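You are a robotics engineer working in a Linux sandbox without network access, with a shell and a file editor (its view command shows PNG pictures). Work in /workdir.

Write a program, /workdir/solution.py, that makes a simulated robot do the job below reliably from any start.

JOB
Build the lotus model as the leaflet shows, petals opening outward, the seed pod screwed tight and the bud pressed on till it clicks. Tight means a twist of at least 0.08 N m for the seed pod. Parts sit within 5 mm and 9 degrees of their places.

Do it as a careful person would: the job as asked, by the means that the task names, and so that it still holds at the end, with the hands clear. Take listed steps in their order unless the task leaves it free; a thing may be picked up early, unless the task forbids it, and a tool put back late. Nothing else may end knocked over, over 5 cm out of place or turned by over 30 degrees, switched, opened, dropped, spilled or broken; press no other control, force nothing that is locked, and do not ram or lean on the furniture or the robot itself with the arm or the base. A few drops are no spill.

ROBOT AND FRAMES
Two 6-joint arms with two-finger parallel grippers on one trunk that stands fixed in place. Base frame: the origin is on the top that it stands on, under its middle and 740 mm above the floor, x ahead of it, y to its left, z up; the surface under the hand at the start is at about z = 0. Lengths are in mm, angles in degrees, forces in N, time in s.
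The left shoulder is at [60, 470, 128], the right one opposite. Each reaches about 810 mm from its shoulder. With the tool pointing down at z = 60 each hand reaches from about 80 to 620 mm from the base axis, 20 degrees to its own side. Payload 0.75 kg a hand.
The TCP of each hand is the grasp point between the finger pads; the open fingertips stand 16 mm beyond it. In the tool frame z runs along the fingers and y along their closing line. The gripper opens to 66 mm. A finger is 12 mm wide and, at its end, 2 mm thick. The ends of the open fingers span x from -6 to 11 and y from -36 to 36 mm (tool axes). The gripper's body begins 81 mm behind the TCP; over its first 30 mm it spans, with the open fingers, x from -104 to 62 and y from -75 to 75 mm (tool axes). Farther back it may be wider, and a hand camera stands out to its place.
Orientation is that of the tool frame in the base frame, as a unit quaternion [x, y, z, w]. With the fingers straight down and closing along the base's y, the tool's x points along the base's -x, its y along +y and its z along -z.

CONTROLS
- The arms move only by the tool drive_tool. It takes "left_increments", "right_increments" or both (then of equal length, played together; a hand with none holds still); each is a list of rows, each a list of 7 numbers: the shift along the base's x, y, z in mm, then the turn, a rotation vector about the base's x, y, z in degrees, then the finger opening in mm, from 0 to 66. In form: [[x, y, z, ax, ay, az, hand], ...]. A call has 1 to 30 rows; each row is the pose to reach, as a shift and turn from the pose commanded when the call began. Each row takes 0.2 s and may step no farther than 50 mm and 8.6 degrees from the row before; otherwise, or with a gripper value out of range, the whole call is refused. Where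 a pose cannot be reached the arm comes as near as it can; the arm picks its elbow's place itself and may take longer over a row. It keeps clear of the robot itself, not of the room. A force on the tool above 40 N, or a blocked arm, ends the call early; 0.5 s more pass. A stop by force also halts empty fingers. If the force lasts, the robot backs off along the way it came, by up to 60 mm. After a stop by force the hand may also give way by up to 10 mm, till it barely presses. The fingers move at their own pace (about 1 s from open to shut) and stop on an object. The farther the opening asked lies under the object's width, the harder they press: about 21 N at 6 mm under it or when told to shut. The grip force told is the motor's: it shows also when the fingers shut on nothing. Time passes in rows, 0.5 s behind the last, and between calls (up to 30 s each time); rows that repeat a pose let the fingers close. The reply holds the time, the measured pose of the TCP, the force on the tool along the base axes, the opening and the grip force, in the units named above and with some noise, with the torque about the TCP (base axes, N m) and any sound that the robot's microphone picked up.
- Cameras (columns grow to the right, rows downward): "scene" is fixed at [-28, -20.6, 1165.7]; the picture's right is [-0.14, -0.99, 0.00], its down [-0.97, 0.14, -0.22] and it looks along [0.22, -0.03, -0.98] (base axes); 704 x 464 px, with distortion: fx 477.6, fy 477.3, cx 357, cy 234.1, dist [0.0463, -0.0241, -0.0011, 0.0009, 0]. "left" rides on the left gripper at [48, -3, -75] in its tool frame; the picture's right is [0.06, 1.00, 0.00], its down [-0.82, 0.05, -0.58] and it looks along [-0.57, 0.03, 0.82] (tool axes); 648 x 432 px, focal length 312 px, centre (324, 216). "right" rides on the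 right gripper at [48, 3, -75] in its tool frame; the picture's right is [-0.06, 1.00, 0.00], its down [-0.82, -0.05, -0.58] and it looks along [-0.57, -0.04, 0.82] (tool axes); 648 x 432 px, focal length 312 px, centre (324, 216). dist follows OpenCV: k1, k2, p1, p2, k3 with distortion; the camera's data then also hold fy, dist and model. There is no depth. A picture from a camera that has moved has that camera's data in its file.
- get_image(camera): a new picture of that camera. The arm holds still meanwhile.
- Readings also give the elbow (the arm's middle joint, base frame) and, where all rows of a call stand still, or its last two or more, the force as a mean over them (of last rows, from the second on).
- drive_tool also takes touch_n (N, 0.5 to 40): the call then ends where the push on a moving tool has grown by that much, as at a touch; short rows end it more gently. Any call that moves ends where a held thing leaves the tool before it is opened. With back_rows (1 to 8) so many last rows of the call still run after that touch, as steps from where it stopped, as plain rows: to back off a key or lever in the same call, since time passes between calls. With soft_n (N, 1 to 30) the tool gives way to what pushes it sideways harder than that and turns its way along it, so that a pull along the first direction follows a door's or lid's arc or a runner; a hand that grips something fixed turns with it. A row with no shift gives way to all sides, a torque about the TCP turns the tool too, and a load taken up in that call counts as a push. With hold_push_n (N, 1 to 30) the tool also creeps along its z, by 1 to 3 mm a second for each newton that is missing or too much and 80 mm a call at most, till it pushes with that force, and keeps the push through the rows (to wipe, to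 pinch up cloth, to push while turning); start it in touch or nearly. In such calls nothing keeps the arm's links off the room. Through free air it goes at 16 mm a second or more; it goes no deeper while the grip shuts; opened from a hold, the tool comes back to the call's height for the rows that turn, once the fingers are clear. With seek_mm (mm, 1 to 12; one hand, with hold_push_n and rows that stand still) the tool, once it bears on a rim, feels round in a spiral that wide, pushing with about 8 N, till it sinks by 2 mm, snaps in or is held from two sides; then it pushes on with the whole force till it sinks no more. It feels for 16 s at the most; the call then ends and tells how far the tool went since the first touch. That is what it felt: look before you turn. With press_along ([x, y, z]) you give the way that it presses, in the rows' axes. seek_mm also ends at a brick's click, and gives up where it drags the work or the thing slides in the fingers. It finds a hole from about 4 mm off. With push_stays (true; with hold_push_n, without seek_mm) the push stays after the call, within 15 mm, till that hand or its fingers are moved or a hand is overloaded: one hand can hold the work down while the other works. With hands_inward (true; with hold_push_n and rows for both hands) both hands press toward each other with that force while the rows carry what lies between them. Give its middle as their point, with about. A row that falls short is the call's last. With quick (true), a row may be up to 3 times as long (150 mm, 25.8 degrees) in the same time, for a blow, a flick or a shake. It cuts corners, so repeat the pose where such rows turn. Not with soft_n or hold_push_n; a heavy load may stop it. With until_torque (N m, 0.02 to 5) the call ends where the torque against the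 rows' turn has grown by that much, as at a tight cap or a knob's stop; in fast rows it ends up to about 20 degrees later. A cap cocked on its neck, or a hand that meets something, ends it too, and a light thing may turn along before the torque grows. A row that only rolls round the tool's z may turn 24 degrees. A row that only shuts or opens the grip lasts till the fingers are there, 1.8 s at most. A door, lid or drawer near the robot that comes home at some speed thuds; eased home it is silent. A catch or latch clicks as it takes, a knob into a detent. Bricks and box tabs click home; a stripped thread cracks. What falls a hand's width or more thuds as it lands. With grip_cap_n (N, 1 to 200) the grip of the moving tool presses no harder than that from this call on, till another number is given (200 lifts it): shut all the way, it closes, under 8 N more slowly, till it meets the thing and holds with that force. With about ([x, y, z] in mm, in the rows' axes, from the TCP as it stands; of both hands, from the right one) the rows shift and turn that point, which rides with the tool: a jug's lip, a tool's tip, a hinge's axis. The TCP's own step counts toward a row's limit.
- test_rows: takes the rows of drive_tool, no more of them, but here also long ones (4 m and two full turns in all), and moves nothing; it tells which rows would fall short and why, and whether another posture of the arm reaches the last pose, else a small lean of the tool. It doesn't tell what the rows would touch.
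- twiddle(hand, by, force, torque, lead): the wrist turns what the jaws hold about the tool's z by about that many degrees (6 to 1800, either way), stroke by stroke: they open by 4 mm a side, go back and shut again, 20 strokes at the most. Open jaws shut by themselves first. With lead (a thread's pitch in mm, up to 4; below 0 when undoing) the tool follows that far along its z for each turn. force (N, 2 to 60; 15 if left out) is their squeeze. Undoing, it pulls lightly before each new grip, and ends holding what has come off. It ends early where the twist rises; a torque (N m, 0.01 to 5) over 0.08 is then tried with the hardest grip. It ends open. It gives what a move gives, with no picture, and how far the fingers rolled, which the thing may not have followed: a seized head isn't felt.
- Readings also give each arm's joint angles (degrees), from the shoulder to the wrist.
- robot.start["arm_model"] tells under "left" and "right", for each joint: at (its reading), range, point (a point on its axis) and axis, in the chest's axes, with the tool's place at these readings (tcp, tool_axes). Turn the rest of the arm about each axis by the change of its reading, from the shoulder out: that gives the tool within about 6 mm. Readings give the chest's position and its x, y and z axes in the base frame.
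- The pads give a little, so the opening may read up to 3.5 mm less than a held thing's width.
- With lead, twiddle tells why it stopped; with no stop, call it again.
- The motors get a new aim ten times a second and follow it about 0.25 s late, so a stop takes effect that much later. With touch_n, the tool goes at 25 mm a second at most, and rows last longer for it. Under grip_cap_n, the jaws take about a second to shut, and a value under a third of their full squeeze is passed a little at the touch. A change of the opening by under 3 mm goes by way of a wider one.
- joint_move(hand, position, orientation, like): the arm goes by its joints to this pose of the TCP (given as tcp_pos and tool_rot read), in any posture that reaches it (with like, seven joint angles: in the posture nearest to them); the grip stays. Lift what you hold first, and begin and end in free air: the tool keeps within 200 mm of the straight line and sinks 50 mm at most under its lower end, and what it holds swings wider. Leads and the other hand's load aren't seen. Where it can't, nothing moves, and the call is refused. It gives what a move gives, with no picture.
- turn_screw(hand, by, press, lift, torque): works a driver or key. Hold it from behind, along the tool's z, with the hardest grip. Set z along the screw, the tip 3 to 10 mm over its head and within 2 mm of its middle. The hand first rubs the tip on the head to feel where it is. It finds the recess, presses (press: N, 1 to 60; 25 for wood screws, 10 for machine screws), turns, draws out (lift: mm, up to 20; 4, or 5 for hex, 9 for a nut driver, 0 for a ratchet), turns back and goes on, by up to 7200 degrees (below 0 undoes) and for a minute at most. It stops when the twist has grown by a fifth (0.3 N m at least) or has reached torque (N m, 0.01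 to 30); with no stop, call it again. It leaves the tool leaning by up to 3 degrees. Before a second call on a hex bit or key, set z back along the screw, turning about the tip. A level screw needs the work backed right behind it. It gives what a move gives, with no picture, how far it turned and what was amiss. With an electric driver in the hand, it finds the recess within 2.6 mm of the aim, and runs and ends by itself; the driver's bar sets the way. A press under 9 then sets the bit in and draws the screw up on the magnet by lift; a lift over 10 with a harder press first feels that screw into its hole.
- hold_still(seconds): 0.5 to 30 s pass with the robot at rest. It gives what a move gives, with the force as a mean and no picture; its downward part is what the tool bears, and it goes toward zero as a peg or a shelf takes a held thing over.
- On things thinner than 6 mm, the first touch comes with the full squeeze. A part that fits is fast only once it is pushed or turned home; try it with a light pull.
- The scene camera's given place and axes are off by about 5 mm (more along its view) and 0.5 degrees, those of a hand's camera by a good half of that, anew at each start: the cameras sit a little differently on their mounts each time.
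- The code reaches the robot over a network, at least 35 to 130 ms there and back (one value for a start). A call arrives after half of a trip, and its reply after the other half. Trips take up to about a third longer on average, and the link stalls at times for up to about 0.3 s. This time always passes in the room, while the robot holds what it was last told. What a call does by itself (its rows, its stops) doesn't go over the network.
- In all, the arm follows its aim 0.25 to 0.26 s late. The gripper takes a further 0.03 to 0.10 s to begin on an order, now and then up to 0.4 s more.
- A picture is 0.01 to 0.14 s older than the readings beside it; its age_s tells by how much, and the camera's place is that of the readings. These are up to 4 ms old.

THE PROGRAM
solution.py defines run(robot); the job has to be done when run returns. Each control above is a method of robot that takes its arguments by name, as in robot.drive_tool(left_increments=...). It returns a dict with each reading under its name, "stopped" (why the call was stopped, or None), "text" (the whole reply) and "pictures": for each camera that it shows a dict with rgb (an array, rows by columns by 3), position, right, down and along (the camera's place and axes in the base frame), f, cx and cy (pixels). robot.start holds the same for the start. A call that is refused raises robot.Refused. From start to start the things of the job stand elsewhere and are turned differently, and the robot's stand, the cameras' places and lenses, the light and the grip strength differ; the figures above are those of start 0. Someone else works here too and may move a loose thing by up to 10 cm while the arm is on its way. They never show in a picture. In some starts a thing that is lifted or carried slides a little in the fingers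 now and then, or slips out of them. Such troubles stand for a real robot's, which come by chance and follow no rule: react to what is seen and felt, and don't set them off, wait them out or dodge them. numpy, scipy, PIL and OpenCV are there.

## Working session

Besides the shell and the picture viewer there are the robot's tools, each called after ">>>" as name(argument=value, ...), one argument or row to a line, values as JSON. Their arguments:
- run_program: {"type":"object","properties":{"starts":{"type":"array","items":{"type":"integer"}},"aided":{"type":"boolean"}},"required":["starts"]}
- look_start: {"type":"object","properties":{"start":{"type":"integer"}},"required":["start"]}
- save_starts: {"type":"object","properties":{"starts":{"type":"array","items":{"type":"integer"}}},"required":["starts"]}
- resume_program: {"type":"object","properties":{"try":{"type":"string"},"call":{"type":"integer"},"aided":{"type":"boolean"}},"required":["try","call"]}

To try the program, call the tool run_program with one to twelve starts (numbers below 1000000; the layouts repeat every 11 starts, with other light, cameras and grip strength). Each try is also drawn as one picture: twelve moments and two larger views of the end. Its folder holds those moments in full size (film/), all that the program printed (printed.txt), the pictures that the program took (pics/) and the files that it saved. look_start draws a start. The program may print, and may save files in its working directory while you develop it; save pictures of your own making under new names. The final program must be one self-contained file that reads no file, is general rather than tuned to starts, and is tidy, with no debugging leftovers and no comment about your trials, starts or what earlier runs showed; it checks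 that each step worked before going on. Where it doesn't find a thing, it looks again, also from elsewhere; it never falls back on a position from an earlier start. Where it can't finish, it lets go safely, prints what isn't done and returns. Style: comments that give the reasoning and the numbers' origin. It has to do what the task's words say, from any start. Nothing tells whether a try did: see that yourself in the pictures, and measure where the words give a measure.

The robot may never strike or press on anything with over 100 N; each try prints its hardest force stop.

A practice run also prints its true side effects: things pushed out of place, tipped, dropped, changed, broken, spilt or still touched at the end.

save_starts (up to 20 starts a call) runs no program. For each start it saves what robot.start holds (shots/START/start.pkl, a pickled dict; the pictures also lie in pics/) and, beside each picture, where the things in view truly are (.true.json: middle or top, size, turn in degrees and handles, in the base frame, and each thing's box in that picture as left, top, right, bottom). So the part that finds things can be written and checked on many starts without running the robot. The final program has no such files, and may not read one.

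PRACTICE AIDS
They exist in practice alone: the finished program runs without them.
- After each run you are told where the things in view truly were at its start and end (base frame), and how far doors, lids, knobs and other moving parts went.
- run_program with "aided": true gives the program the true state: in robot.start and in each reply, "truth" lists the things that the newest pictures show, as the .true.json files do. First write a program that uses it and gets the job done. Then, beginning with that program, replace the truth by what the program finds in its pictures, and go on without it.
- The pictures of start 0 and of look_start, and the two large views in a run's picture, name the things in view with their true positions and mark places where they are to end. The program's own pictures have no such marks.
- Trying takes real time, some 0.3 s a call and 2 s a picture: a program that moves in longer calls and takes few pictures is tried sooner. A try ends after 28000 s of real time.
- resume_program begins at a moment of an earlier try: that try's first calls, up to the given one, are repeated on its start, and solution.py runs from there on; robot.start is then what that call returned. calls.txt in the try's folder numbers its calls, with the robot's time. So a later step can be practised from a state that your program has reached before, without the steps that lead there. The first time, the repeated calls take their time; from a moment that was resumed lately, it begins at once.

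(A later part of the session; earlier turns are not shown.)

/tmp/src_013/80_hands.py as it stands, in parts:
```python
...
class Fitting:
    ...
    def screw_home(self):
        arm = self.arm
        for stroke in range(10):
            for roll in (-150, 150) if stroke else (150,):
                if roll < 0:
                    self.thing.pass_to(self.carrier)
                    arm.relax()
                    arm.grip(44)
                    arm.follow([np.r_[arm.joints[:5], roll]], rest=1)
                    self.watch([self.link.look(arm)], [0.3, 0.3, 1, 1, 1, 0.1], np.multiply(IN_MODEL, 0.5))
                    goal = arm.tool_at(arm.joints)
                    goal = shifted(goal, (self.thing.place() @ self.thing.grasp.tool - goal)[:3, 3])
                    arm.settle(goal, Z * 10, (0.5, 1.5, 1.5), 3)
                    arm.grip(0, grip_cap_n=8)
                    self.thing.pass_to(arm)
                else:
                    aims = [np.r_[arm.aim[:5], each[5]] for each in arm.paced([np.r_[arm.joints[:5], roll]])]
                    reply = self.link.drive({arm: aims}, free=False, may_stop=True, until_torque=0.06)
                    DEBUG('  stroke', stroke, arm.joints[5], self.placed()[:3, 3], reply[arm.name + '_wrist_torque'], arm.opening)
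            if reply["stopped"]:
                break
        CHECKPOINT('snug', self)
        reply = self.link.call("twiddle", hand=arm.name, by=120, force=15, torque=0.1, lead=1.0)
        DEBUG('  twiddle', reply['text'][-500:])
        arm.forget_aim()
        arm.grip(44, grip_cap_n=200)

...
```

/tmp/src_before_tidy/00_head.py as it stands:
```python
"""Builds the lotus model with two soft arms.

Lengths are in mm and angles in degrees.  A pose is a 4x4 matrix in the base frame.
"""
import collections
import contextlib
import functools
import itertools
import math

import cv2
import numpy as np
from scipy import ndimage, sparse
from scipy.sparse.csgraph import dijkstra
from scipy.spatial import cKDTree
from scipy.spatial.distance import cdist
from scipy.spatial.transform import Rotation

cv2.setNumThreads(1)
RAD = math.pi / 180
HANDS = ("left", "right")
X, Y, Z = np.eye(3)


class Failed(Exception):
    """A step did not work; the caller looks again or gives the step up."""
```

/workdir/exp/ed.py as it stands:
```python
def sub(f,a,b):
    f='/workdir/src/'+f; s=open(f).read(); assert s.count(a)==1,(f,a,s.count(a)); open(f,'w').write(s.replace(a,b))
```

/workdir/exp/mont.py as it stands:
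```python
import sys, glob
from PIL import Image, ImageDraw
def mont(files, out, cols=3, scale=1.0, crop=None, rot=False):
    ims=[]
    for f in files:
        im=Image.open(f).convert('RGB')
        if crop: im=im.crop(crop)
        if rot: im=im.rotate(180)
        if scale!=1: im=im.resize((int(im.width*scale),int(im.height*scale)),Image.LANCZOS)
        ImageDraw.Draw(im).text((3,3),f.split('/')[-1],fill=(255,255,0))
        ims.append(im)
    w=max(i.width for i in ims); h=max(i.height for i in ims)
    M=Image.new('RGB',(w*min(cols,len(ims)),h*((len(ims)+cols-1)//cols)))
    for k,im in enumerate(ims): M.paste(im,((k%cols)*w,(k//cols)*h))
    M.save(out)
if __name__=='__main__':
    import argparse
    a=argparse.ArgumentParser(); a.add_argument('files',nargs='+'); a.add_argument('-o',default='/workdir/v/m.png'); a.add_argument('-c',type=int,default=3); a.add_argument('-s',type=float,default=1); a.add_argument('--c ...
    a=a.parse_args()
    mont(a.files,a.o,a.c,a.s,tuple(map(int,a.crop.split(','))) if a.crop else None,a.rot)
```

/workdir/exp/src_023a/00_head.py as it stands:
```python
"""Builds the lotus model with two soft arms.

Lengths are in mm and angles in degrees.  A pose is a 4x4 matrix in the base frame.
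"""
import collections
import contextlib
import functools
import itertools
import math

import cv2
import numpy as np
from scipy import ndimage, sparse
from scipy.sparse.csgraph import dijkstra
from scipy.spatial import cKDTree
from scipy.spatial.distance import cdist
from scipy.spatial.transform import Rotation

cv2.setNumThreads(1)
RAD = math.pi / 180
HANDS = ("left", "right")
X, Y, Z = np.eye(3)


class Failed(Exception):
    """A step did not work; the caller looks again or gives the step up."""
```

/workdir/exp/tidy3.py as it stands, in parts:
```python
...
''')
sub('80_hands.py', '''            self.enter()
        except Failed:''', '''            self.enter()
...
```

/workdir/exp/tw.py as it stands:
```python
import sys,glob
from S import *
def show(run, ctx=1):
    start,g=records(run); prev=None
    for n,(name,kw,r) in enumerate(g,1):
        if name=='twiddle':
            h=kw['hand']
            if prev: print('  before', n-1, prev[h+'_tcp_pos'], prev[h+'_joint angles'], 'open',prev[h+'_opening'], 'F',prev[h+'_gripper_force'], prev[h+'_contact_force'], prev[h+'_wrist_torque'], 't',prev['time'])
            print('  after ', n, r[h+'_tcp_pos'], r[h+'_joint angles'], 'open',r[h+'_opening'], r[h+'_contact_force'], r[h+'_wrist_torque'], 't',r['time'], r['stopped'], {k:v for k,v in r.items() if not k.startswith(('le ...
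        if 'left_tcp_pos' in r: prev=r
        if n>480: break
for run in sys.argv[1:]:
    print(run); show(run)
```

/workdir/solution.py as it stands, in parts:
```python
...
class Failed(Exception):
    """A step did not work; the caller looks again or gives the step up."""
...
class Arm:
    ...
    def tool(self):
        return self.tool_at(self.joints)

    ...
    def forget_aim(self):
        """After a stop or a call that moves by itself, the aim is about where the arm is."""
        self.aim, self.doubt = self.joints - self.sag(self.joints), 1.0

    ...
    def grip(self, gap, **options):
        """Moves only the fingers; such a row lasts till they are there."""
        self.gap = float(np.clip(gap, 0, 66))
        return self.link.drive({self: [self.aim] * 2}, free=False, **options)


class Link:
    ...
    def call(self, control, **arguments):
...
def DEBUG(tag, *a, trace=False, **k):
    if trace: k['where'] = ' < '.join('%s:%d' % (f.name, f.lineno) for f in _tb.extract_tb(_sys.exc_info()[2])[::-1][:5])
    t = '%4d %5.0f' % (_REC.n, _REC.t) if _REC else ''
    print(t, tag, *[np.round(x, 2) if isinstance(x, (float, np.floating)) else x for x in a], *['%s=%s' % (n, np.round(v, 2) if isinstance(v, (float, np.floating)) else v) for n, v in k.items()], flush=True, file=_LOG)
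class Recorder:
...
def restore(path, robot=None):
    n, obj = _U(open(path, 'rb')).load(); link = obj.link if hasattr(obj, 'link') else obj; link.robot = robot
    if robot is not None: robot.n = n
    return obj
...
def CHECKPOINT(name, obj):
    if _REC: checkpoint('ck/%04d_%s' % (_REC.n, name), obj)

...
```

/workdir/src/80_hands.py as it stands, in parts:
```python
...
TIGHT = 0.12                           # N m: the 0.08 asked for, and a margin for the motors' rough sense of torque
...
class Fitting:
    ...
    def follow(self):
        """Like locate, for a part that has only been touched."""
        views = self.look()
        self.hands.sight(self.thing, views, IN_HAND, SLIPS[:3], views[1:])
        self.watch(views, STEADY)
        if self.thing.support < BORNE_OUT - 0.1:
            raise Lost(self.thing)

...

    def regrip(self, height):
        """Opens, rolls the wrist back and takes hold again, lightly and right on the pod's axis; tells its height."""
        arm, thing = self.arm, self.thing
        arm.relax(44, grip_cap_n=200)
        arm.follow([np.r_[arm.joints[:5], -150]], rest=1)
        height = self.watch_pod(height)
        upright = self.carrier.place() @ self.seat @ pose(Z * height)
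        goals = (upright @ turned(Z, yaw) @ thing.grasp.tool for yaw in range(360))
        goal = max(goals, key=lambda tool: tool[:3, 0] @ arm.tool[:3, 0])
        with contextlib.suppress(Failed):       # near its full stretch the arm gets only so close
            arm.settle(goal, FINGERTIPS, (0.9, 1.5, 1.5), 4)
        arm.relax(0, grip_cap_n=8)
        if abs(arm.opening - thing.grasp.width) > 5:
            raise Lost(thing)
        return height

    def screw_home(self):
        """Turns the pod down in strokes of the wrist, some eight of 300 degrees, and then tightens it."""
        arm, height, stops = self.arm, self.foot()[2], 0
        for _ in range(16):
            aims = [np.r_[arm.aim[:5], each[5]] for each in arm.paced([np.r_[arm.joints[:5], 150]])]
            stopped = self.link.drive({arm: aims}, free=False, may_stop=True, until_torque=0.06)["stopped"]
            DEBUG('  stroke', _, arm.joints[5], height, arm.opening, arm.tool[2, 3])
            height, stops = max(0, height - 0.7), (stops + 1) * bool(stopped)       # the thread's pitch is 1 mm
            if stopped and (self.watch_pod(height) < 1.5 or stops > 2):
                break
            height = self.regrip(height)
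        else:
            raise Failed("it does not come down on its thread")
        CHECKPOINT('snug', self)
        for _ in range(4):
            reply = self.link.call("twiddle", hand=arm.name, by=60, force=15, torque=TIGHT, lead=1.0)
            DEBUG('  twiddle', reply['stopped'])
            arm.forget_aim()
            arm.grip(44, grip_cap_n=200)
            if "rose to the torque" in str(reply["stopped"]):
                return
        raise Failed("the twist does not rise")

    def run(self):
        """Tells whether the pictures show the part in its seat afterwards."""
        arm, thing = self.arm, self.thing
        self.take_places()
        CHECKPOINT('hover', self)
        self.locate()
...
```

```bash
cd /workdir; ls runs/024_start112/ runs/024_start112/ck | head -60; grep -n -i "stroke\|twiddle\|screw" runs/024_start112/log.txt | head -40; cd exp; python3 tw.py 024_start112 024_start113 024_start110 2>&1 | head -60
```

```text
runs/024_start112/:
calls.txt
ck
dv
film
film.png
log.txt
pics
printed.txt
rec.pkl
solution.py

runs/024_start112/ck:
0071_before_leaf.ck
0087_before_leaf.ck
0100_offer.ck
0114_hover.ck
0130_before_stem.ck
0144_hover.ck
0165_before_ring.ck
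0178_hover.ck
0194_before_pod.ck
0206_hover.ck
0307_snug.ck
0320_before_large.ck
0333_offer.ck
0348_hover.ck
0364_before_large.ck
0375_before_large.ck
0388_offer.ck
0403_hover.ck
0419_before_large.ck
0430_before_large.ck
0443_offer.ck
0461_hover.ck
0477_before_large.ck
0490_offer.ck
0507_hover.ck
0523_before_large.ck
0536_offer.ck
0550_offer.ck
0568_hover.ck
0584_before_large.ck
0596_offer.ck
0611_offer.ck
0626_hover.ck
0642_before_small.ck
0655_offer.ck
0670_hover.ck
0686_before_small.ck
0700_offer.ck
0715_hover.ck
0731_before_small.ck
0748_offer.ck
0763_hover.ck
0779_before_small.ck
0790_before_small.ck
0803_offer.ck
0818_hover.ck
0834_before_small.ck
97: 215   391   stroke 0 149.99 6.21 30.0 157.21
99: 227   418   stroke 1 149.79 6.04 30.8 156.6
101: 240   446   stroke 2 149.58 5.23 31.3 155.08
103: 253   477   stroke 3 149.89 4.42 31.3 154.53
105: 264   504   stroke 4 149.76 3.54 30.6 153.78
107: 275   532   stroke 5 149.79 2.71 31.2 153.36
109: 290   562   stroke 6 149.71 1.87 31.3 150.4
112: 305   593   stroke 7 110.28 1.15 31.0 150.62
114: 308   660    reply twiddle None {'fingers rolled': 9.0, 'strokes': 3}
115: 308   660   twiddle None
116: 310   688    reply twiddle the arm has no room for the strokes {'fingers rolled': 3.0, 'strokes': 3}
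117: 310   688   twiddle the arm has no room for the strokes
118: 312   729    reply twiddle None {'fingers rolled': 60.0, 'strokes': 4}
119: 312   729   twiddle None
120: 314   745    reply twiddle None {'fingers rolled': 60.0, 'strokes': 1}
121: 314   745   twiddle None
122: 315   746   screwing failed the twist does not rise where=screw_home:2320 < run:2345
024_start112
  before 307 [318.1, 3.3, 146.3] [60.8, 37.0, 0.0, 50.3, 0.6, 91.1, -110.3] open 31.0 F 5.8 [2.0, -2.1, 1.3] [0.15, -0.01, 0.02] t 592.6
  after  308 [315.6, 2.9, 139.9] [61.1, 37.4, 0.0, 50.9, 0.5, 90.8, -175.4] open 65.7 [-2.5, 4.5, -3.3] [-0.15, -0.12, 0.0] t 660.0 None {'fingers rolled': 9.0, 'strokes': 3}
  before 309 [315.4, 2.7, 140.4] [61.1, 37.3, 0.0, 50.8, 0.5, 90.9, -175.4] open 44.0 F 0.1 [-2.8, 5.6, -3.9] [-0.17, -0.15, 0.0] t 661.2
  after  310 [313.1, 1.9, 131.8] [61.8, 37.2, 0.0, 52.7, -0.5, 89.1, -175.3] open 35.1 [-3.6, 9.8, 1.0] [-0.24, -0.04, 0.01] t 688.5 the arm has no room for the strokes {'fingers rolled': 3.0, 'strokes': 3}
  before 311 [312.2, 1.3, 132.0] [61.9, 37.2, 0.0, 52.7, -0.4, 89.1, -175.3] open 44.0 F 0.1 [-0.5, 3.8, -0.5] [0.0, -0.04, 0.01] t 689.7
  after  312 [313.2, 2.2, 133.8] [61.8, 37.1, 0.0, 52.5, -0.5, 89.4, -144.1] open 54.1 [3.1, -5.4, 2.5] [0.15, 0.14, 0.03] t 728.7 None {'fingers rolled': 60.0, 'strokes': 4}
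  before 313 [313.1, 2.4, 132.9] [61.8, 37.1, 0.0, 52.7, -0.5, 89.2, -144.1] open 44.0 F 0.1 [5.1, -9.4, 3.7] [0.14, 0.14, 0.01] t 729.9
  after  314 [314.6, 3.4, 133.9] [61.6, 37.0, 0.0, 52.6, -0.5, 89.4, -149.3] open 53.3 [-1.9, 4.0, -1.0] [0.01, -0.07, -0.01] t 744.7 None {'fingers rolled': 60.0, 'strokes': 1}
024_start113
  before 299 [307.1, 80.1, 153.4] [57.1, 22.4, 0.0, 73.3, 1.2, 86.1, -108.6] open 31.0 F 5.8 [-0.6, -0.1, -0.6] [0.07, 0.02, -0.01] t 565.6
  after  300 [307.2, 80.2, 153.6] [57.1, 22.4, 0.0, 73.2, 1.2, 86.2, -121.4] open 47.8 [-0.3, 1.0, -0.5] [0.05, 0.0, 0.0] t 578.7 the twist at the wrist rose to the torque asked for {'fingers rolled': 5.0, 'strokes': 2}
024_start110
  before 276 [178.1, -109.0, 150.9] [69.6, 5.7, 0.0, 97.9, 4.4, 76.7, -110.4] open 31.2 F 8.5 [0.2, 1.0, -0.2] [0.04, 0.08, -0.02] t 545.7
  after  277 [177.5, -109.0, 150.9] [69.8, 5.7, 0.0, 97.9, 4.3, 76.7, -95.3] open 65.8 [-0.4, -1.4, -0.7] [0.1, 0.02, -0.06] t 564.8 the twist at the wrist rose to the torque asked for {'fingers rolled': 12.0, 'strokes': 2}
```

```bash
cd /workdir; for r in runs/02[1-4]_start*; do echo "$r $(grep 'reply twiddle' $r/log.txt | sed 's/.*reply twiddle//; s/the twist at the wrist rose to the torque asked for/OK/' | tr '\n' ' ') | $(grep ' stroke ' $r/log.txt | tail -1 | cut -c1-60)"; done; cd exp; python3 mont.py ../runs/024_start112/dv/0307_watch_pod_l.jpg ../runs/024_start112/dv/0307_watch_pod_r.jpg ../runs/024_start112/dv/0320_watch_pod_l.jpg ../runs/024_start112/dv/0320_watch_pod_r.jpg -o /workdir/v/a.png -c 2 -s 0.6; sed -n 95,130p ../runs/024_start112/log.txt | cut -c1-200
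```

```text
runs/021_start83  | 
runs/022_start88  OK {'fingers rolled': 12.0, 'strokes': 2}  |  282   556   stroke 8 -107.6 0.44 30.9 149.7
runs/022_start89  OK {'fingers rolled': 5.0, 'strokes': 2}  |  312   602   stroke 7 110.29 1.26 31.1 149.94
runs/022_start90  OK {'fingers rolled': 5.0, 'strokes': 2}  |  298   544   stroke 7 133.49 1.02 31.5 151.52
runs/022_start91  OK {'fingers rolled': 12.0, 'strokes': 2}  |  322   578   stroke 7 105.28 0.96 31.3 148.33
runs/022_start92  OK {'fingers rolled': 0.0, 'strokes': 2}  |  305   564   stroke 7 105.1 1.18 30.7 150.95
runs/022_start93  OK {'fingers rolled': 13.0, 'strokes': 2}  |  280   554   stroke 8 -109.01 0.49 31.0 149.46
runs/022_start94  OK {'fingers rolled': 12.0, 'strokes': 2}  |  331   620   stroke 8 -147.18 0.58 31.1 148.42
runs/022_start95  OK {'fingers rolled': 12.0, 'strokes': 2}  |  262   494   stroke 7 24.47 0.91 31.3 148.91
runs/022_start96  OK {'fingers rolled': 13.0, 'strokes': 2}  |  261   516   stroke 7 47.28 0.76 30.9 148.64
runs/022_start97  OK {'fingers rolled': 12.0, 'strokes': 2}  |  303   582   stroke 7 125.38 1.31 30.9 149.45
runs/022_start98  OK {'fingers rolled': 13.0, 'strokes': 2}  |  287   537   stroke 7 -51.2 0.58 31.3 150.88
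runs/023_start100  OK {'fingers rolled': 8.0, 'strokes': 2}  |  289   573   stroke 7 108.19 1.13 30.8 149.18
runs/023_start101  OK {'fingers rolled': 5.0, 'strokes': 2}  |  281   542   stroke 7 114.38 0.98 31.1 151.88
runs/023_start102  OK {'fingers rolled': 12.0, 'strokes': 2}  |  311   577   stroke 7 81.37 0.99 30.9 148.87
runs/023_start103  OK {'fingers rolled': 8.0, 'strokes': 2}  |  320   590   stroke 8 -97.92 0.67 31.0 146.06
runs/023_start104  OK {'fingers rolled': 12.0, 'strokes': 2}  |  283   544   stroke 8 -110.43 0.42 31.1 148.42
runs/023_start105  OK {'fingers rolled': 0.0, 'strokes': 2}  |  315   590   stroke 7 72.59 1.23 31.1 150.76
runs/023_start106  OK {'fingers rolled': 8.0, 'strokes': 2}  |  263   534   stroke 7 35.27 0.91 30.8 150.88
runs/023_start107  OK {'fingers rolled': 12.0, 'strokes': 2}  |  265   512   stroke 7 30.47 0.85 31.3 150.43
runs/023_start108  OK {'fingers rolled': 19.0, 'strokes': 2}  |  313   595   stroke 8 -138.82 0.57 30.5 147.17
runs/023_start109  OK {'fingers rolled': 5.0, 'strokes': 2}  |  297   561   stroke 7 94.98 0.95 31.1 150.15
runs/023_start99  OK {'fingers rolled': 12.0, 'strokes': 2}  |  276   530   stroke 8 -103.86 0.45 31.0 149.31
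runs/024_start110  OK {'fingers rolled': 12.0, 'strokes': 2}  |  274   546   stroke 8 -110.39 0.59 31.2 148.48
runs/024_start111  OK {'fingers rolled': 11.0, 'strokes': 2}  |  316   584   stroke 7 116.76 1.1 30.9 149.05
runs/024_start112  None {'fingers rolled': 9.0, 'strokes': 3}  the arm has no room for the strokes {'fingers rolled': 3.0, 'strokes': 3}  None {'fingers rolled': 60.0, 'strokes': 4}  None {'fingers rolled': 60.0, 'strokes': 1}  |  305   593   stroke 7 110.28 1.15 31.0 150.62
runs/024_start113  OK {'fingers rolled': 5.0, 'strokes': 2}  |  297   566   stroke 7 108.57 0.98 31.0 149.87
runs/024_start114  OK {'fingers rolled': 13.0, 'strokes': 2}  |  407   780   stroke 8 -115.52 0.71 30.8 149.57
runs/024_start115  OK {'fingers rolled': 13.0, 'strokes': 2}  |  299   563   stroke 8 -109.4 0.5 30.8 149.2
runs/024_start116  OK {'fingers rolled': 0.0, 'strokes': 2}  |  308   592   stroke 7 99.8 1.24 31.0 151.71
runs/024_start117  OK {'fingers rolled': 8.0, 'strokes': 2}  |  287   560   stroke 7 20.22 0.99 30.6 150.94
runs/024_start118  OK {'fingers rolled': 12.0, 'strokes': 2}  |  274   548   stroke 7 35.28 0.98 31.0 149.47
runs/024_start119  OK {'fingers rolled': 12.0, 'strokes': 2}  |  320   597   stroke 8 -99.1 0.58 31.0 146.48
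runs/024_start120  OK {'fingers rolled': 0.0, 'strokes': 2}  |  271   520   stroke 7 94.39 1.02 30.8 150.09
runs/024_start121  OK {'fingers rolled': 13.0, 'strokes': 2}  |  278   526   stroke 8 -104.79 0.6 31.4 147.65
 214   385   sight pod [np.float64(0.85)] moved=[-0.1  0.2  0.3  0.1 -0.1  0.3]
 214   385   watch 0.87 0.81 0.79 foot=[-0.4   0.06  6.21] held=[ 0.   0.  -0.  -0.  -0.   0.2] base=[-0.  -0.1 -0.  -0.1] shift=[ 0.2  1.4 -0.9]
 215   391   stroke 0 149.99 6.21 30.0 157.21
 222   403   watch 0.92 0.85 0.67 foot=[0.16 0.19 6.04] held=[0.3 0.1 0.5 0.2 0.4 0. ] base=[-0.4 -0.1  0.2  0.3] shift=[ 0.5  0.9 -0.7]
 227   418   stroke 1 149.79 6.04 30.8 156.6
 234   430   watch 0.91 0.87 0.69 foot=[0.22 0.09 5.23] held=[ 0.3  0.  -0.1 -0.1  0.4  0. ] base=[ 0.2  0.3 -0.1 -0. ] shift=[ 0.2  0.6 -0.7]
 240   446   stroke 2 149.58 5.23 31.3 155.08
 247   459   watch 0.92 0.87 0.67 foot=[0.35 0.17 4.42] held=[ 0.4  0.1 -0.1 -0.   0.2  0. ] base=[ 0.1 -0.3  0.1 -0.1] shift=[ 0.1  0.8 -0.8]
 253   477   stroke 3 149.89 4.42 31.3 154.53
 260   490   watch 0.91 0.88 0.68 foot=[0.37 0.21 3.54] held=[ 0.5  0.1 -0.2  0.2  0.2 -0. ] base=[-0.2  0.1  0.2  0. ] shift=[ 0.3  0.5 -0.8]
 264   504   stroke 4 149.76 3.54 30.6 153.78
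 271   516   watch 0.91 0.85 0.69 foot=[0.33 0.18 2.71] held=[ 0.4  0.1 -0.1  0.   0.2  0. ] base=[-0.1  0.  -0.1 -0.1] shift=[ 0.4  0.6 -0.9]
 275   532   stroke 5 149.79 2.71 31.2 153.36
 282   545   watch 0.90 0.85 0.69 foot=[0.32 0.2  1.87] held=[ 0.4  0.  -0.1  0.2  0.2  0. ] base=[-0.1 -0.1 -0.2 -0. ] shift=[ 0.4  0.4 -0.5]
 290   562   stroke 6 149.71 1.87 31.3 150.4
 297   574   watch 0.90 0.84 0.65 foot=[0.35 0.17 1.15] held=[ 0.4  0.  -0.   0.1  0.2  0. ] base=[ 0.2 -0.1  0.1  0.1] shift=[ 0.3  0.5 -0.7]
 305   593    reply drive_tool stopped in row 16 (left hand): the torque grew by the amount asked; the commanded pose is now the measured one {'stopped in row 16 (left hand)': 'the torque grew by the 
 305   593   stroke 7 110.28 1.15 31.0 150.62
 307   593   watch 0.86 0.84 0.67 foot=[-0.17  0.5   0.68] held=[0.1 0.5 0.2 0.1 0.3 0. ] base=[-0.3 -1.  -0.3  0.1] shift=[ 0.5  1.1 -0.7]
 308   660    reply twiddle None {'fingers rolled': 9.0, 'strokes': 3}
 308   660   twiddle None
 310   688    reply twiddle the arm has no room for the strokes {'fingers rolled': 3.0, 'strokes': 3}
 310   688   twiddle the arm has no room for the strokes
 312   729    reply twiddle None {'fingers rolled': 60.0, 'strokes': 4}
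 312   729   twiddle None
 314   745    reply twiddle None {'fingers rolled': 60.0, 'strokes': 1}
 314   745   twiddle None
 315   746   screwing failed the twist does not rise where=screw_home:2320 < run:2345
 320   750   watch 0.90 0.81 0.60 foot=[ 0.23 -0.01  0.3 ] held=[ 0.2  0.3  0.3 -1.3  0.1  0.8] base=[ 0.2  1.2 -0.1 -0.9] shift=[ 0.4  0.9 -0.9]
 320   750   sits pod 0.9 113 [ 0.23 -0.01  0.3 ] [-1.29 -0.25  0.76]
 320   750 plan left [290. 118.  12.] across 0.55 0 1 -15 1 8 cost=6.81 brushed=0
 324   761   sight large [np.float64(0.66)] moved=[-0.  -1.  -0.8 -1.2  0.2  0. ]
 326   765   at grasp 0.74 [-1.07  0.22 -0.32  0.25  0.01 -0.03]
 328   767   gripped across 0.55 0 1 -15 1 8 opening=49.0 width=50.2
 330   769   sight large [np.float64(0.94)] moved=[ 0.2  0.3 -0.7  0.6  2.   0.1]
 330   769 next left fit=inf relay=6.26 grasp=flat 1 0 at=[400. 100. 240.]
```

View /workdir/v/a.png

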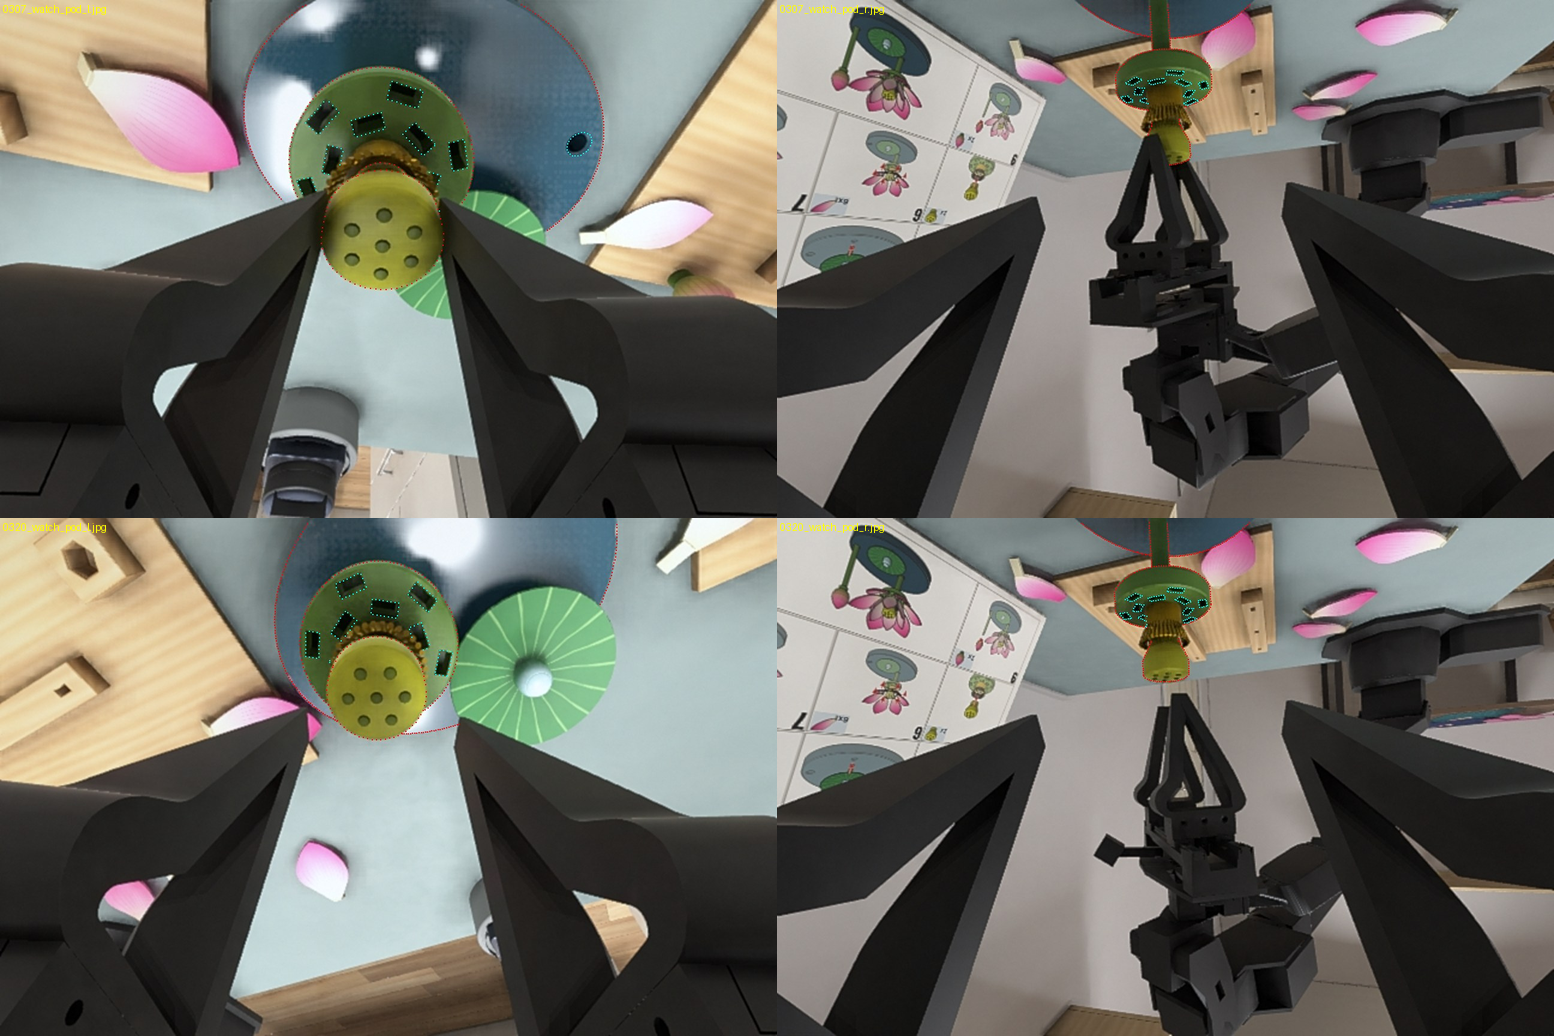

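```bash
cd /workdir/exp; export OMP_NUM_THREADS=1 OPENBLAS_NUM_THREADS=1; python3 tw.py 022_start94 023_start108 022_start90 022_start97 022_start89 024_start111 022_start95 022_start98 2>&1 | cut -c1-230
```

```text
022_start94
  before 333 [345.1, -18.5, 147.2] [58.6, 41.3, 0.0, 42.5, -2.3, 98.2, -147.2] open 31.1 F 6.1 [-1.4, -3.0, 0.1] [0.04, -0.11, -0.03] t 620.2
  after  334 [345.5, -17.8, 147.8] [58.5, 41.3, 0.0, 42.4, -2.2, 98.1, -108.2] open 47.7 [3.8, 5.6, 3.1] [-0.1, 0.0, -0.04] t 633.7 the twist at the wrist rose to the torque asked for {'fingers rolled': 12.0, 'strokes': 2}
023_start108
  before 315 [336.1, 9.9, 146.9] [59.7, 37.7, 0.0, 48.9, -1.9, 91.5, 138.8] open 30.5 F 6.8 [0.2, -0.6, 0.0] [0.03, 0.11, -0.03] t 595.3
  after  316 [336.0, 10.6, 146.3] [59.7, 37.8, 0.0, 49.0, -1.9, 91.7, 121.2] open 47.8 [4.2, -7.6, 3.2] [0.1, 0.18, -0.01] t 608.8 the twist at the wrist rose to the torque asked for {'fingers rolled': 19.0, 'strokes': 2}
022_start90
  before 300 [320.5, 2.4, 146.9] [61.5, 37.7, 0.0, 49.0, -1.9, 91.8, -133.5] open 31.5 F 4.3 [1.2, -1.0, -0.8] [-0.06, 0.02, -0.05] t 543.7
  after  301 [320.1, 2.3, 146.9] [61.6, 37.7, 0.0, 49.0, -1.8, 91.8, -128.5] open 48.1 [0.6, -1.0, 0.3] [0.06, 0.08, -0.04] t 564.8 the twist at the wrist rose to the torque asked for {'fingers rolled': 5.0, 'strokes': 2}
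022_start97
  before 305 [335.5, 10.5, 148.8] [59.4, 37.7, 0.0, 48.6, -1.0, 92.0, -125.4] open 30.9 F 6.4 [1.0, -1.1, 0.6] [-0.06, -0.08, -0.01] t 582.1
  after  306 [335.7, 10.5, 149.3] [59.4, 37.7, 0.0, 48.5, -1.0, 92.1, -137.7] open 48.0 [-0.9, 2.3, -1.6] [-0.13, -0.02, 0.05] t 601.1 the twist at the wrist rose to the torque asked for {'fingers rolled': 12.0, 'strokes': 2}
022_start89
  before 314 [329.1, 83.8, 151.8] [54.2, 24.1, 0.0, 71.0, 2.3, 86.4, -110.3] open 31.1 F 6.9 [0.1, 0.6, 0.2] [0.0, 0.12, -0.03] t 602.0
  after  315 [329.2, 83.8, 151.2] [54.2, 24.0, 0.0, 71.1, 2.1, 86.2, -118.4] open 47.9 [1.7, -2.8, 1.8] [0.06, 0.14, -0.04] t 614.8 the twist at the wrist rose to the torque asked for {'fingers rolled': 5.0, 'strokes': 2}
024_start111
  before 318 [328.8, 83.1, 151.0] [54.6, 24.3, 0.0, 70.8, 1.4, 86.5, -116.8] open 30.9 F 6.6 [4.4, -5.4, 2.0] [0.27, 0.16, -0.07] t 584.1
  after  319 [328.1, 83.8, 151.1] [54.6, 24.3, 0.0, 70.7, 1.4, 86.8, -126.5] open 47.7 [-2.9, 3.7, -1.3] [-0.22, -0.05, -0.03] t 605.3 the twist at the wrist rose to the torque asked for {'fingers rolled': 11.0, 'strokes': 2}
022_start95
  before 264 [363.5, 82.5, 145.3] [52.6, 28.1, 0.0, 65.6, -1.6, 86.6, -24.5] open 31.3 F 6.6 [3.5, -5.8, 1.7] [0.08, 0.09, -0.02] t 494.2
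  after  265 [363.5, 84.0, 144.8] [52.6, 28.1, 0.0, 65.8, -1.9, 86.7, -36.8] open 47.7 [-0.8, 0.4, -0.8] [0.11, 0.07, -0.01] t 508.1 the twist at the wrist rose to the torque asked for {'fingers rolled': 12.0, 'strokes': 2}
022_start98
  before 289 [365.1, 25.6, 148.7] [56.9, 38.3, 0.0, 47.6, -3.8, 92.1, 51.2] open 31.3 F 6.4 [-0.3, 1.5, -1.2] [0.03, -0.03, -0.02] t 536.6
  after  290 [365.2, 25.4, 148.6] [56.9, 38.4, 0.0, 47.5, -3.6, 92.1, 35.1] open 48.1 [-0.2, 0.5, 0.1] [0.07, 0.02, -0.02] t 549.8 the twist at the wrist rose to the torque asked for {'fingers rolled': 13.0, 'strokes': 2}
```

```bash
cd /workdir; cat src/90_job.py; cat src/00_head.py
```

```text
# ---------------------------------------------------------------- the job

ORDER = ["leaf", "stem", "ring", "pod"] + ["large"] * 6 + ["small"] * 6 + ["stalk", "bud"]       # as on the leaflet
TALL = FIXTURES + ["leaf", "stem", "stalk"]            # these are sought first, as they hide the others
TABLE = np.array([(0, -680, 0), (660, 680, 150)])      # the corners of the box that is searched


def less(kinds, things):
    """The list of kinds with one entry struck out for each of the things."""
    return list((collections.Counter(kinds) - collections.Counter(thing.kind for thing in things)).elements())


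class Builder:
    def __init__(self, robot):
        self.link = Link(robot)
        self.room = Room(self.link)
        self.hands = Hands(self.room)
        self.doubted = []               # mounted parts that are to be looked at from all sides

    def mounted(self):
        return [thing for thing in self.room.things if thing.seat is not None]

    def undone(self):
        return less(ORDER, self.mounted())

    def missing(self):
        """The kinds of the things whose place is not known."""
        return less(FIXTURES + ORDER, self.room.things)

    def find(self, views, low, high):
        """Adds to the room those of the missing things that the pictures show within a box."""
        things = self.room.things
        for tray in [thing for thing in things if "tray" in thing.kind]:        # a finger may have pushed it
            first = tray.pose
            fit({tray: [10, 10, 0.3, 0.05, 0.05, 3]}, best_views(views, tray, things, 5), things, (20, 14) + COARSE)
            DEBUG('  tray', tray.kind, tray.support, tray.seen, moved(tray, first))
            if tray.support < BORNE_OUT or tray.seen < 150:
                tray.pose = first
        for tall in (True, False):
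            wanted = [kind for kind in self.missing() if (kind in TALL) == tall]
            if wanted:
                corner = [*TABLE[1, :2], low[2] + (150 if tall else 80)]
                things += search(wanted, views, things, np.maximum(low, TABLE[0]), np.minimum(high, corner))
        DEBUG('found; missing', self.missing())

    def get_bearings(self, aside):
        """Surveys the table, calibrates the arms on the pictures and finds the leaflet; returns the pictures."""
        views = survey(self.link, aside)
        points = calibrate(self.room.arms, views)
        for arm in self.room.arms:
            arm.white = table_colour([view for view in views if view.arm is arm])
        self.room.things.append(find_leaflet(points, views))
        return views

    def take_stock(self):
        """Finds everything on the table; what does not work at once is tried from other places."""
        room = self.room
        try:
            views = self.get_bearings(0 * X)
        except SETBACKS:
            DEBUG('TROUBLE survey', trace=True)
            views = self.get_bearings(Z * 12 - X * 12)
        self.find(views, *TABLE)
        if self.missing():
            self.look_everywhere()
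        if not all(room.the(kind) for kind in FIXTURES):
            raise Failed("the base and the two trays were not all found")
        # The table stands in a corner of the room, and the trays keep their places on it.
        left, right = (room.the(kind).pose[:3, 3] for kind in FIXTURES[:2])
        room.table = (left[2] + right[2]) / 2
        room.right_wall, room.back_wall = right[1] - 405, (left[0] + right[0]) / 2 + 400
        DEBUG('stock', *['%s %s %.2f' % (t.kind, t.middle.round().astype(int).tolist(), t.support) for t in room.things[3:]])

    def tour(self, arm, stops):
        """Pictures from those of the joint angles that the arm can get to."""
        room, other, views = self.room, self.room.partner(arm), []
        room.park(other)
        if not room.held_by(arm):
            arm.gap = 66
        for joints in stops:
            if within_range(joints) and room.clearance(arm, joints, 66, room.load(arm), other=other)[0] > 14:
                room.travel(arm, joints, rest=2)
                views.append(self.link.look(arm))
        return views

    def photograph(self, spot, distance, count):
        """Pictures of a spot from several sides, by the free hand that gets round it best."""
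        room = self.room
        tours = [(arm, room.viewpoints(arm, spot, distance, count)) for arm in room.arms if not room.held_by(arm)]
        return self.tour(*max(tours, key=lambda option: len(option[1]) - norm(option[0].shoulder - spot) / 300))

    def search_model(self, views=None):
        """Looks for the missing parts round the model, and then on its base, its leaf and its flower."""
        base, stem, things = self.room.the("base"), self.room.the("stem"), self.room.things
        for floor, reach in [(0, 220)] + [(ledge, 140) for ledge in LEDGES.values()]:
            if base and self.missing():
                spot, views = base.middle * [1, 1, 0], views or self.photograph(base.middle + Z * 40, 280, 7)
                self.find(views, spot + [-reach, -reach, floor], spot + [reach, reach, 240])
        # Among the petals only its outline shows a fallen one.  It is apt to slide down till its tab meets the hub.
        for kind in set(self.missing()) & set(BLADES) if any(thing.kind in BLADES for thing in self.mounted()) else ():
            places = [stem.place() @ slot_frame(20, yaw) @ turned(Y, 30) for yaw in range(0, 360, 15)]
            petal = contest([Thing(kind, where) for where in places], views, things)
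            DEBUG('  in the flower', petal.kind, petal.support, petal.middle)
            if petal.support > 0.6:
                things.append(petal)

    def find_anew(self, thing):
        """Looks round where a part was: one that is moved or falls stays within some 100 mm."""
        self.room.things.remove(thing)
        spot = np.clip(thing.middle * [1, 1, 0], (100, -560, 0), (520, 560, 0))
        self.find(self.photograph(spot, 290, 5), spot - [170, 170, 0], spot + 170)
        self.search_model()

    def look_everywhere(self):
        """Goes over the whole table again, from somewhat other places; a part that fitted badly may be another one."""
        room, views = self.room, []
        for arm in room.arms:
            changes = room.chance.normal(size=(len(SURVEY), 6)) * [20, 20, 0, 4, 4, 15]
            tools = [nudged(mirrored(arm, *place), change) for place, change in zip(SURVEY, changes)]
            views += self.tour(arm, arm.joints_for(np.array(tools)))
        room.things[:] = [thing for thing in room.things
                          if thing.holder or thing.kind not in (*BLADES, "bud") or thing.support > CONVINCING]
        self.find(views, *TABLE)
        self.search_model()

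    def inspect(self, things):
        """Looks at the model from all sides; any of the things that doesn't sit right is loose or missing again."""
        room, base = self.room, self.room.the("base")
        views, model = self.photograph(base.middle + Z * 60, 300, 5), room.model()

        def stands(spread, rounds):
            spreads = {base: spread, **{thing: PLAY for thing in model if thing.holder is base}}
            fit(spreads, views, room.things, rounds, model)
            DEBUG('inspect base', base.support, joint_support(model))
            return max(base.support, joint_support(model)) > 0.4

        if not stands([5, 5, 2, 0.3, 0.3, 3], COARSE + (0.6,)):
            spot, others = base.middle * [1, 1, 0], [thing for thing in room.things if thing not in model]
            for found in search(["base"], views, others, spot - [220, 220, 0], spot + [220, 220, 53]):
                # Once parts stand in its holes, its two ends are told apart by how it lay before.
                base.pose = found.pose @ turned(Z, 180 * (len(model) > 1 and found.pose[:3, 0] @ base.pose[:3, 0] < 0))
            if not stands([3, 3, 1, 0.3, 0.3, 2], WIDE):
                raise Failed("the base was not found again")
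        for thing in sorted(things, key=lambda each: ORDER.index(each.kind)):
            riders = [other for other in model if other.holder is thing]
            thing.pose = thing.seat
            fit({thing: SEATED}, views, room.things, WIDE, riders)
            DEBUG_VIEW('inspect %s %d' % (thing.kind, things.index(thing)), best_views(views, thing, room.things, 2), [thing], room.things)
            if thing.support < 0.27 and thing.seen > 40 and not riders:
                room.things.remove(thing)
            elif not sits_right(thing, 5, 9.5) and thing.support > 0.55:
                if riders or thing.kind in ("pod", "bud"):
                    thing.flaw = "the %s sits askew or too high" % NAMES[thing.kind]
                else:
                    thing.pass_to(None)
        self.doubted = []
        self.search_model(views)

    def loose(self, kind):
        return [thing for thing in self.room.things if thing.kind == kind and thing.seat is None]

    def take_up(self, planner, things):
        """Picks one of these parts.  A petal that can't be got at, or has thrice slipped away, is pushed elsewhere."""
        room, kind = self.room, planner.kind
        hopeful = [thing for thing in things if room.mishaps_at(thing) < 3]
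        step = planner.first_step(hopeful if kind in BLADES else things)
        if step is None and kind in BLADES:
            room.mishaps.clear()
            way = planner.way_to_push([thing for thing in things if thing.middle[2] < 40])       # not one in the flower
            if way:
                try:
                    self.hands.push(*way)
                except Failed as trouble:
                    raise Lost(way[1], str(trouble)) from trouble
                self.find_anew(way[1])
            step = planner.first_step(self.loose(kind))
        if step is None:
            raise Failed("no way was found to take up the %s" % NAMES[kind])
        self.hands.pick(*step)
        return step[1]

    def mount(self, kind):
        """Takes a part of this kind up, passes it on till a hand holds it fit for a free seat, and puts it in."""
        room = self.room
        if not self.loose(kind):
            self.look_everywhere()
        loose = self.loose(kind)
        if not loose:
            raise Failed("the %s was not found" % NAMES[kind])
        planner = Planner(room, kind)
        thing = next((thing for thing in loose if thing.holder), None) or self.take_up(planner, loose)
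        for _ in range(6):
            arm = thing.holder
            cost, seat = planner.best_seat(arm, thing.pose, thing.grasp)
            onward, grasp, joints = np.inf, None, None
            if cost > HANDOVER + 3:
                onward, grasp, joints = planner.relay(arm, thing.pose, thing.grasp)
            DEBUG('next', arm.name, fit=cost, relay=onward, grasp=grasp and grasp.name, at=grasp and arm.tool_at(joints)[:3, 3].round())
            if onward < cost:
                self.hands.hand_over(arm, thing, grasp, joints)
            elif seat is not None:
                if not Fitting(self.hands, arm, thing, seat).run():
                    self.doubted.append(thing)
                return
        raise Failed("the %s can't be fitted as it is held" % NAMES[kind])

    def free_hands(self, unwanted):
        """Gets the hands clear and sets the unwanted parts down; returns those that have left the fingers."""
        room, astray = self.room, []
        for arm in sorted(room.arms, key=lambda each: room.held_by(each) is not None):
            thing = room.held_by(arm)
            arm.relax(0 if thing else max(arm.gap, arm.opening + 10), grip_cap_n=200)
            if thing and arm.opening < EMPTY:
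                thing.pass_to(None)
                astray.append(thing)
            elif thing in unwanted:
                self.hands.set_down(arm, thing)
                astray.append(thing)
            elif not thing and room.clearance(arm, arm.joints, arm.opening, other=room.partner(arm))[0] < 15:
                self.hands.draw_back(arm)
        return astray

    def recover(self, lost, start_afresh):
        """After a setback, looks again for what has gone astray."""
        astray = self.free_hands([thing for thing in self.room.things if start_afresh or thing is lost])
        if lost and (lost.kind == "base" or lost.seat is not None):
            self.inspect([thing for thing in self.mounted() if thing is lost])
        elif lost and lost not in astray:
            astray.append(lost)
        for thing in astray:
            self.find_anew(thing)

    def build(self):
        """Mounts part after part, and at the end looks the whole model over."""
        in_a_row, checks = 0, 2
        for _ in range(5 * len(ORDER)):
            CHECKPOINT('before_%s' % (self.undone() + ['end'])[0], self)
            try:
                if self.doubted:
                    self.inspect(self.doubted)
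                elif self.undone():
                    self.mount(self.undone()[0])
                    in_a_row = 0
                elif checks:
                    checks -= 1
                    self.inspect(self.mounted())
                    checks *= bool(self.undone())
                else:
                    return
            except SETBACKS as trouble:
                DEBUG('TROUBLE', trouble, trace=True)
                in_a_row += 1
                if in_a_row > 14:
                    raise
                # Every third time the part is set down and taken anew.  The next attempt shows what is still amiss.
                with contextlib.suppress(*SETBACKS):
                    self.recover(trouble.thing if isinstance(trouble, Lost) else None, in_a_row % 3 == 0)

    def stand_back(self):
        """Sets down whatever is still held and takes both hands away from the model."""
        for arm in self.room.arms * 2:                  # one may have to wait for the other
            if any(self.room.held_by(each) for each in self.room.arms):
                with contextlib.suppress(*SETBACKS):
                    self.free_hands(self.room.things)
            with contextlib.suppress(*SETBACKS):
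                self.room.park(arm)


def run(robot):
    builder = Builder(robot)
    try:
        builder.take_stock()
        builder.build()
    except SETBACKS as trouble:
        print("Stopped: %s." % trouble)
    finally:
        builder.stand_back()
    undone = collections.Counter(builder.undone())
    faults = ["not mounted: %s (%d)" % (NAMES[kind], count) for kind, count in undone.items()]
    faults += [thing.flaw for thing in builder.mounted() if thing.flaw]
    print("Not done: %s." % "; ".join(faults) if faults else "The lotus is built.")
"""Builds the lotus model with two soft arms.

The arms' readings are some millimetres and degrees off, while the parts fit within about 1 mm.  So the program

1. photographs the table with both hand cameras and calibrates the arms on these pictures,
2. finds the parts by their colours and fits their known shapes to the edges in the pictures,
3. plans for each part a chain of grasps, with a handover where one hand can't both take it and fit it,
4. puts it in under the eyes of both cameras, in the leaflet's order, and checks its seat,
5. looks again and retries wherever a step fails, and at the end looks the whole model over.

Lengths are in mm and angles in degrees.  A pose is a 4x4 matrix in the base frame.
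"""
import collections
import contextlib
import functools
import itertools
import math

import cv2
import numpy as np
from scipy import ndimage, sparse
from scipy.sparse.csgraph import dijkstra
from scipy.spatial import cKDTree
from scipy.spatial.distance import cdist
from scipy.spatial.transform import Rotation

cv2.setNumThreads(1)
RAD = math.pi / 180
HANDS = ("left", "right")
X, Y, Z = np.eye(3)


class Failed(Exception):
    """A step did not work; the caller looks again or gives the step up."""


SETBACKS = (Failed, ValueError)        # numpy raises the latter where a fit has nothing to go by
```

```bash
cd /workdir/exp; export OMP_NUM_THREADS=1 OPENBLAS_NUM_THREADS=1; cat ../build.py; cat > /tmp/e.py <<'EOF'
from ed import sub
sub('80_hands.py', '''        CHECKPOINT('snug', self)
        for _ in range(4):
            reply = self.link.call("twiddle", hand=arm.name, by=60, force=15, torque=TIGHT, lead=1.0)
            DEBUG('  twiddle', reply['stopped'])
            arm.forget_aim()
            arm.grip(44, grip_cap_n=200)
            if "rose to the torque" in str(reply["stopped"]):
                return
        raise Failed("the twist does not rise")
''', '''        CHECKPOINT('snug', self)
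        self.tighten()

    def tighten(self):
        """A twiddle can leave the hand sunk and rolled to its limit, so each begins from a fresh grip."""
        for _ in range(5):
            self.regrip(0, -90)
            reply = self.link.call("twiddle", hand=self.arm.name, by=60, force=15, torque=TIGHT, lead=1.0)
            DEBUG('  twiddle', reply['stopped'])
            self.arm.forget_aim()
            self.arm.grip(44, grip_cap_n=200)
            if "rose to the torque" in str(reply["stopped"]):
                return
        raise Failed("the twist does not rise")
''')
sub('80_hands.py', 'def regrip(self, height):', 'def regrip(self, height, roll):')
sub('80_hands.py', 'arm.follow([np.r_[arm.joints[:5], -150]], rest=1)', 'arm.follow([np.r_[arm.joints[:5], roll]], rest=1)')
sub('80_hands.py', 'height = self.regrip(height)', 'height = self.regrip(height, -150)')
EOF
cp /tmp/e.py e_tmp.py; python3 e_tmp.py
cat > e25.py <<'EOF'


def run(robot):
    robot = Recorder(robot)
    try:
        F = restore('/workdir/runs/024_start112/ck/0307_snug.ck', robot); arm = F.arm; link = F.link; h = arm.name
        for k in range(4):
            F.tighten()
            DEBUG('done', k, arm.joints, arm.tool[:3, 3], link.heard)
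    except Exception: _tb.print_exc(file=_LOG)
EOF
cd ..; python3 build.py exp/e25.py; tail -5 solution.py
```

```text
import sys, glob, re
src=''.join(open(f).read() for f in sorted(glob.glob('/workdir/src/*.py')))
arg=sys.argv[1] if len(sys.argv)>1 else None
if arg=='final':
    src=re.sub(r'(?m)^\s*(DEBUG\w*|CHECKPOINT)\(.*\n','',src)
    open('/workdir/solution.py','w').write(src.rstrip()+'\n')
else:
    dev=src+open('/workdir/dev.py').read()
    open('/workdir/exp/S.py','w').write(dev)
    if arg: open('/workdir/solution.py','w').write(dev+open(arg).read())
        F = restore('/workdir/runs/024_start112/ck/0307_snug.ck', robot); arm = F.arm; link = F.link; h = arm.name
        for k in range(4):
            F.tighten()
            DEBUG('done', k, arm.joints, arm.tool[:3, 3], link.heard)
    except Exception: _tb.print_exc(file=_LOG)
```

>>> resume_program(
  try="024_start112",
  call=307,
)

```text
start 112: the program ran to its end; ended at 786 s after 73 calls; force stops 0; side effects: none; picture: runs/025_start112/film.png
truly, at the start (base frame, mm): blue pond base middle [307.0, -27.0, 13.0], turned -90.0 degrees; flower stem middle [183.0, -22.0, 58.0], turned -92.0 degrees; large petal middle [177.0, 359.0, 3.0], turned -17.0 degrees; large petal middle [287.0, 116.0, 11.0], turned -115.0 degrees; large petal middle [124.0, 161.0, 3.0], turned -10.0 degrees; large petal middle [432.0, 385.0, 11.0], turned 118.0 degrees; large petal middle [480.0, 97.0, 3.0], turned 93.0 degrees; large petal middle [164.0, 284.0, 3.0], turned -166.0 degrees; small petal middle [341.0, -516.0, 3.0], turned 82.0 degrees; small petal middle [288.0, -189.0, 11.0], turned -81.0 degrees; small petal middle [206.0, -460.0, 3.0], turned 85.0 degrees; small petal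 middle [278.0, -494.0, 3.0], turned -4.0 degrees; small petal middle [399.0, -358.0, 11.0], turned 87.0 degrees; small petal middle [492.0, -396.0, 7.0], turned -176.0 degrees; yellow stamen ring middle [98.0, -210.0, 12.0], turned -4.0 degrees; bud stalk middle [441.0, -345.0, 84.0], turned -90.0 degrees
truly, at the end (base frame, mm): blue pond base middle [307.0, -27.0, 13.0], turned -90.0 degrees; flower stem middle [319.0, 3.0, 64.0], turned 148.0 degrees; large petal middle [177.0, 359.0, 3.0], turned -17.0 degrees; large petal middle [287.0, 116.0, 11.0], turned -115.0 degrees; large petal middle [124.0, 161.0, 3.0], turned -10.0 degrees; large petal middle [432.0, 385.0, 11.0], turned 118.0 degrees; large petal middle [480.0, 97.0, 3.0], turned 93.0 degrees; large petal middle [164.0, 284.0, 3.0], turned -166.0 degrees; small petal middle [341.0, -516.0, 3.0], turned 82.0 degrees; small petal middle [288.0, -189.0, 11.0], turned -81.0 degrees; small petal middle [206.0, -460.0, 3.0], turned 85.0 degrees; small petal middle [278.0, -494.0, 3.0], turned -4.0 degrees; small petal middle [399.0, -358.0, 11.0], turned 87.0 degrees; small petal middle [492.0, -396.0, 7.0], turned -176.0 degrees; yellow stamen ring middle [320.0, 3.0, 112.0], turned 86.0 degrees; bud stalk middle [441.0, -345.0, 84.0], turned -90.0 degrees
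```

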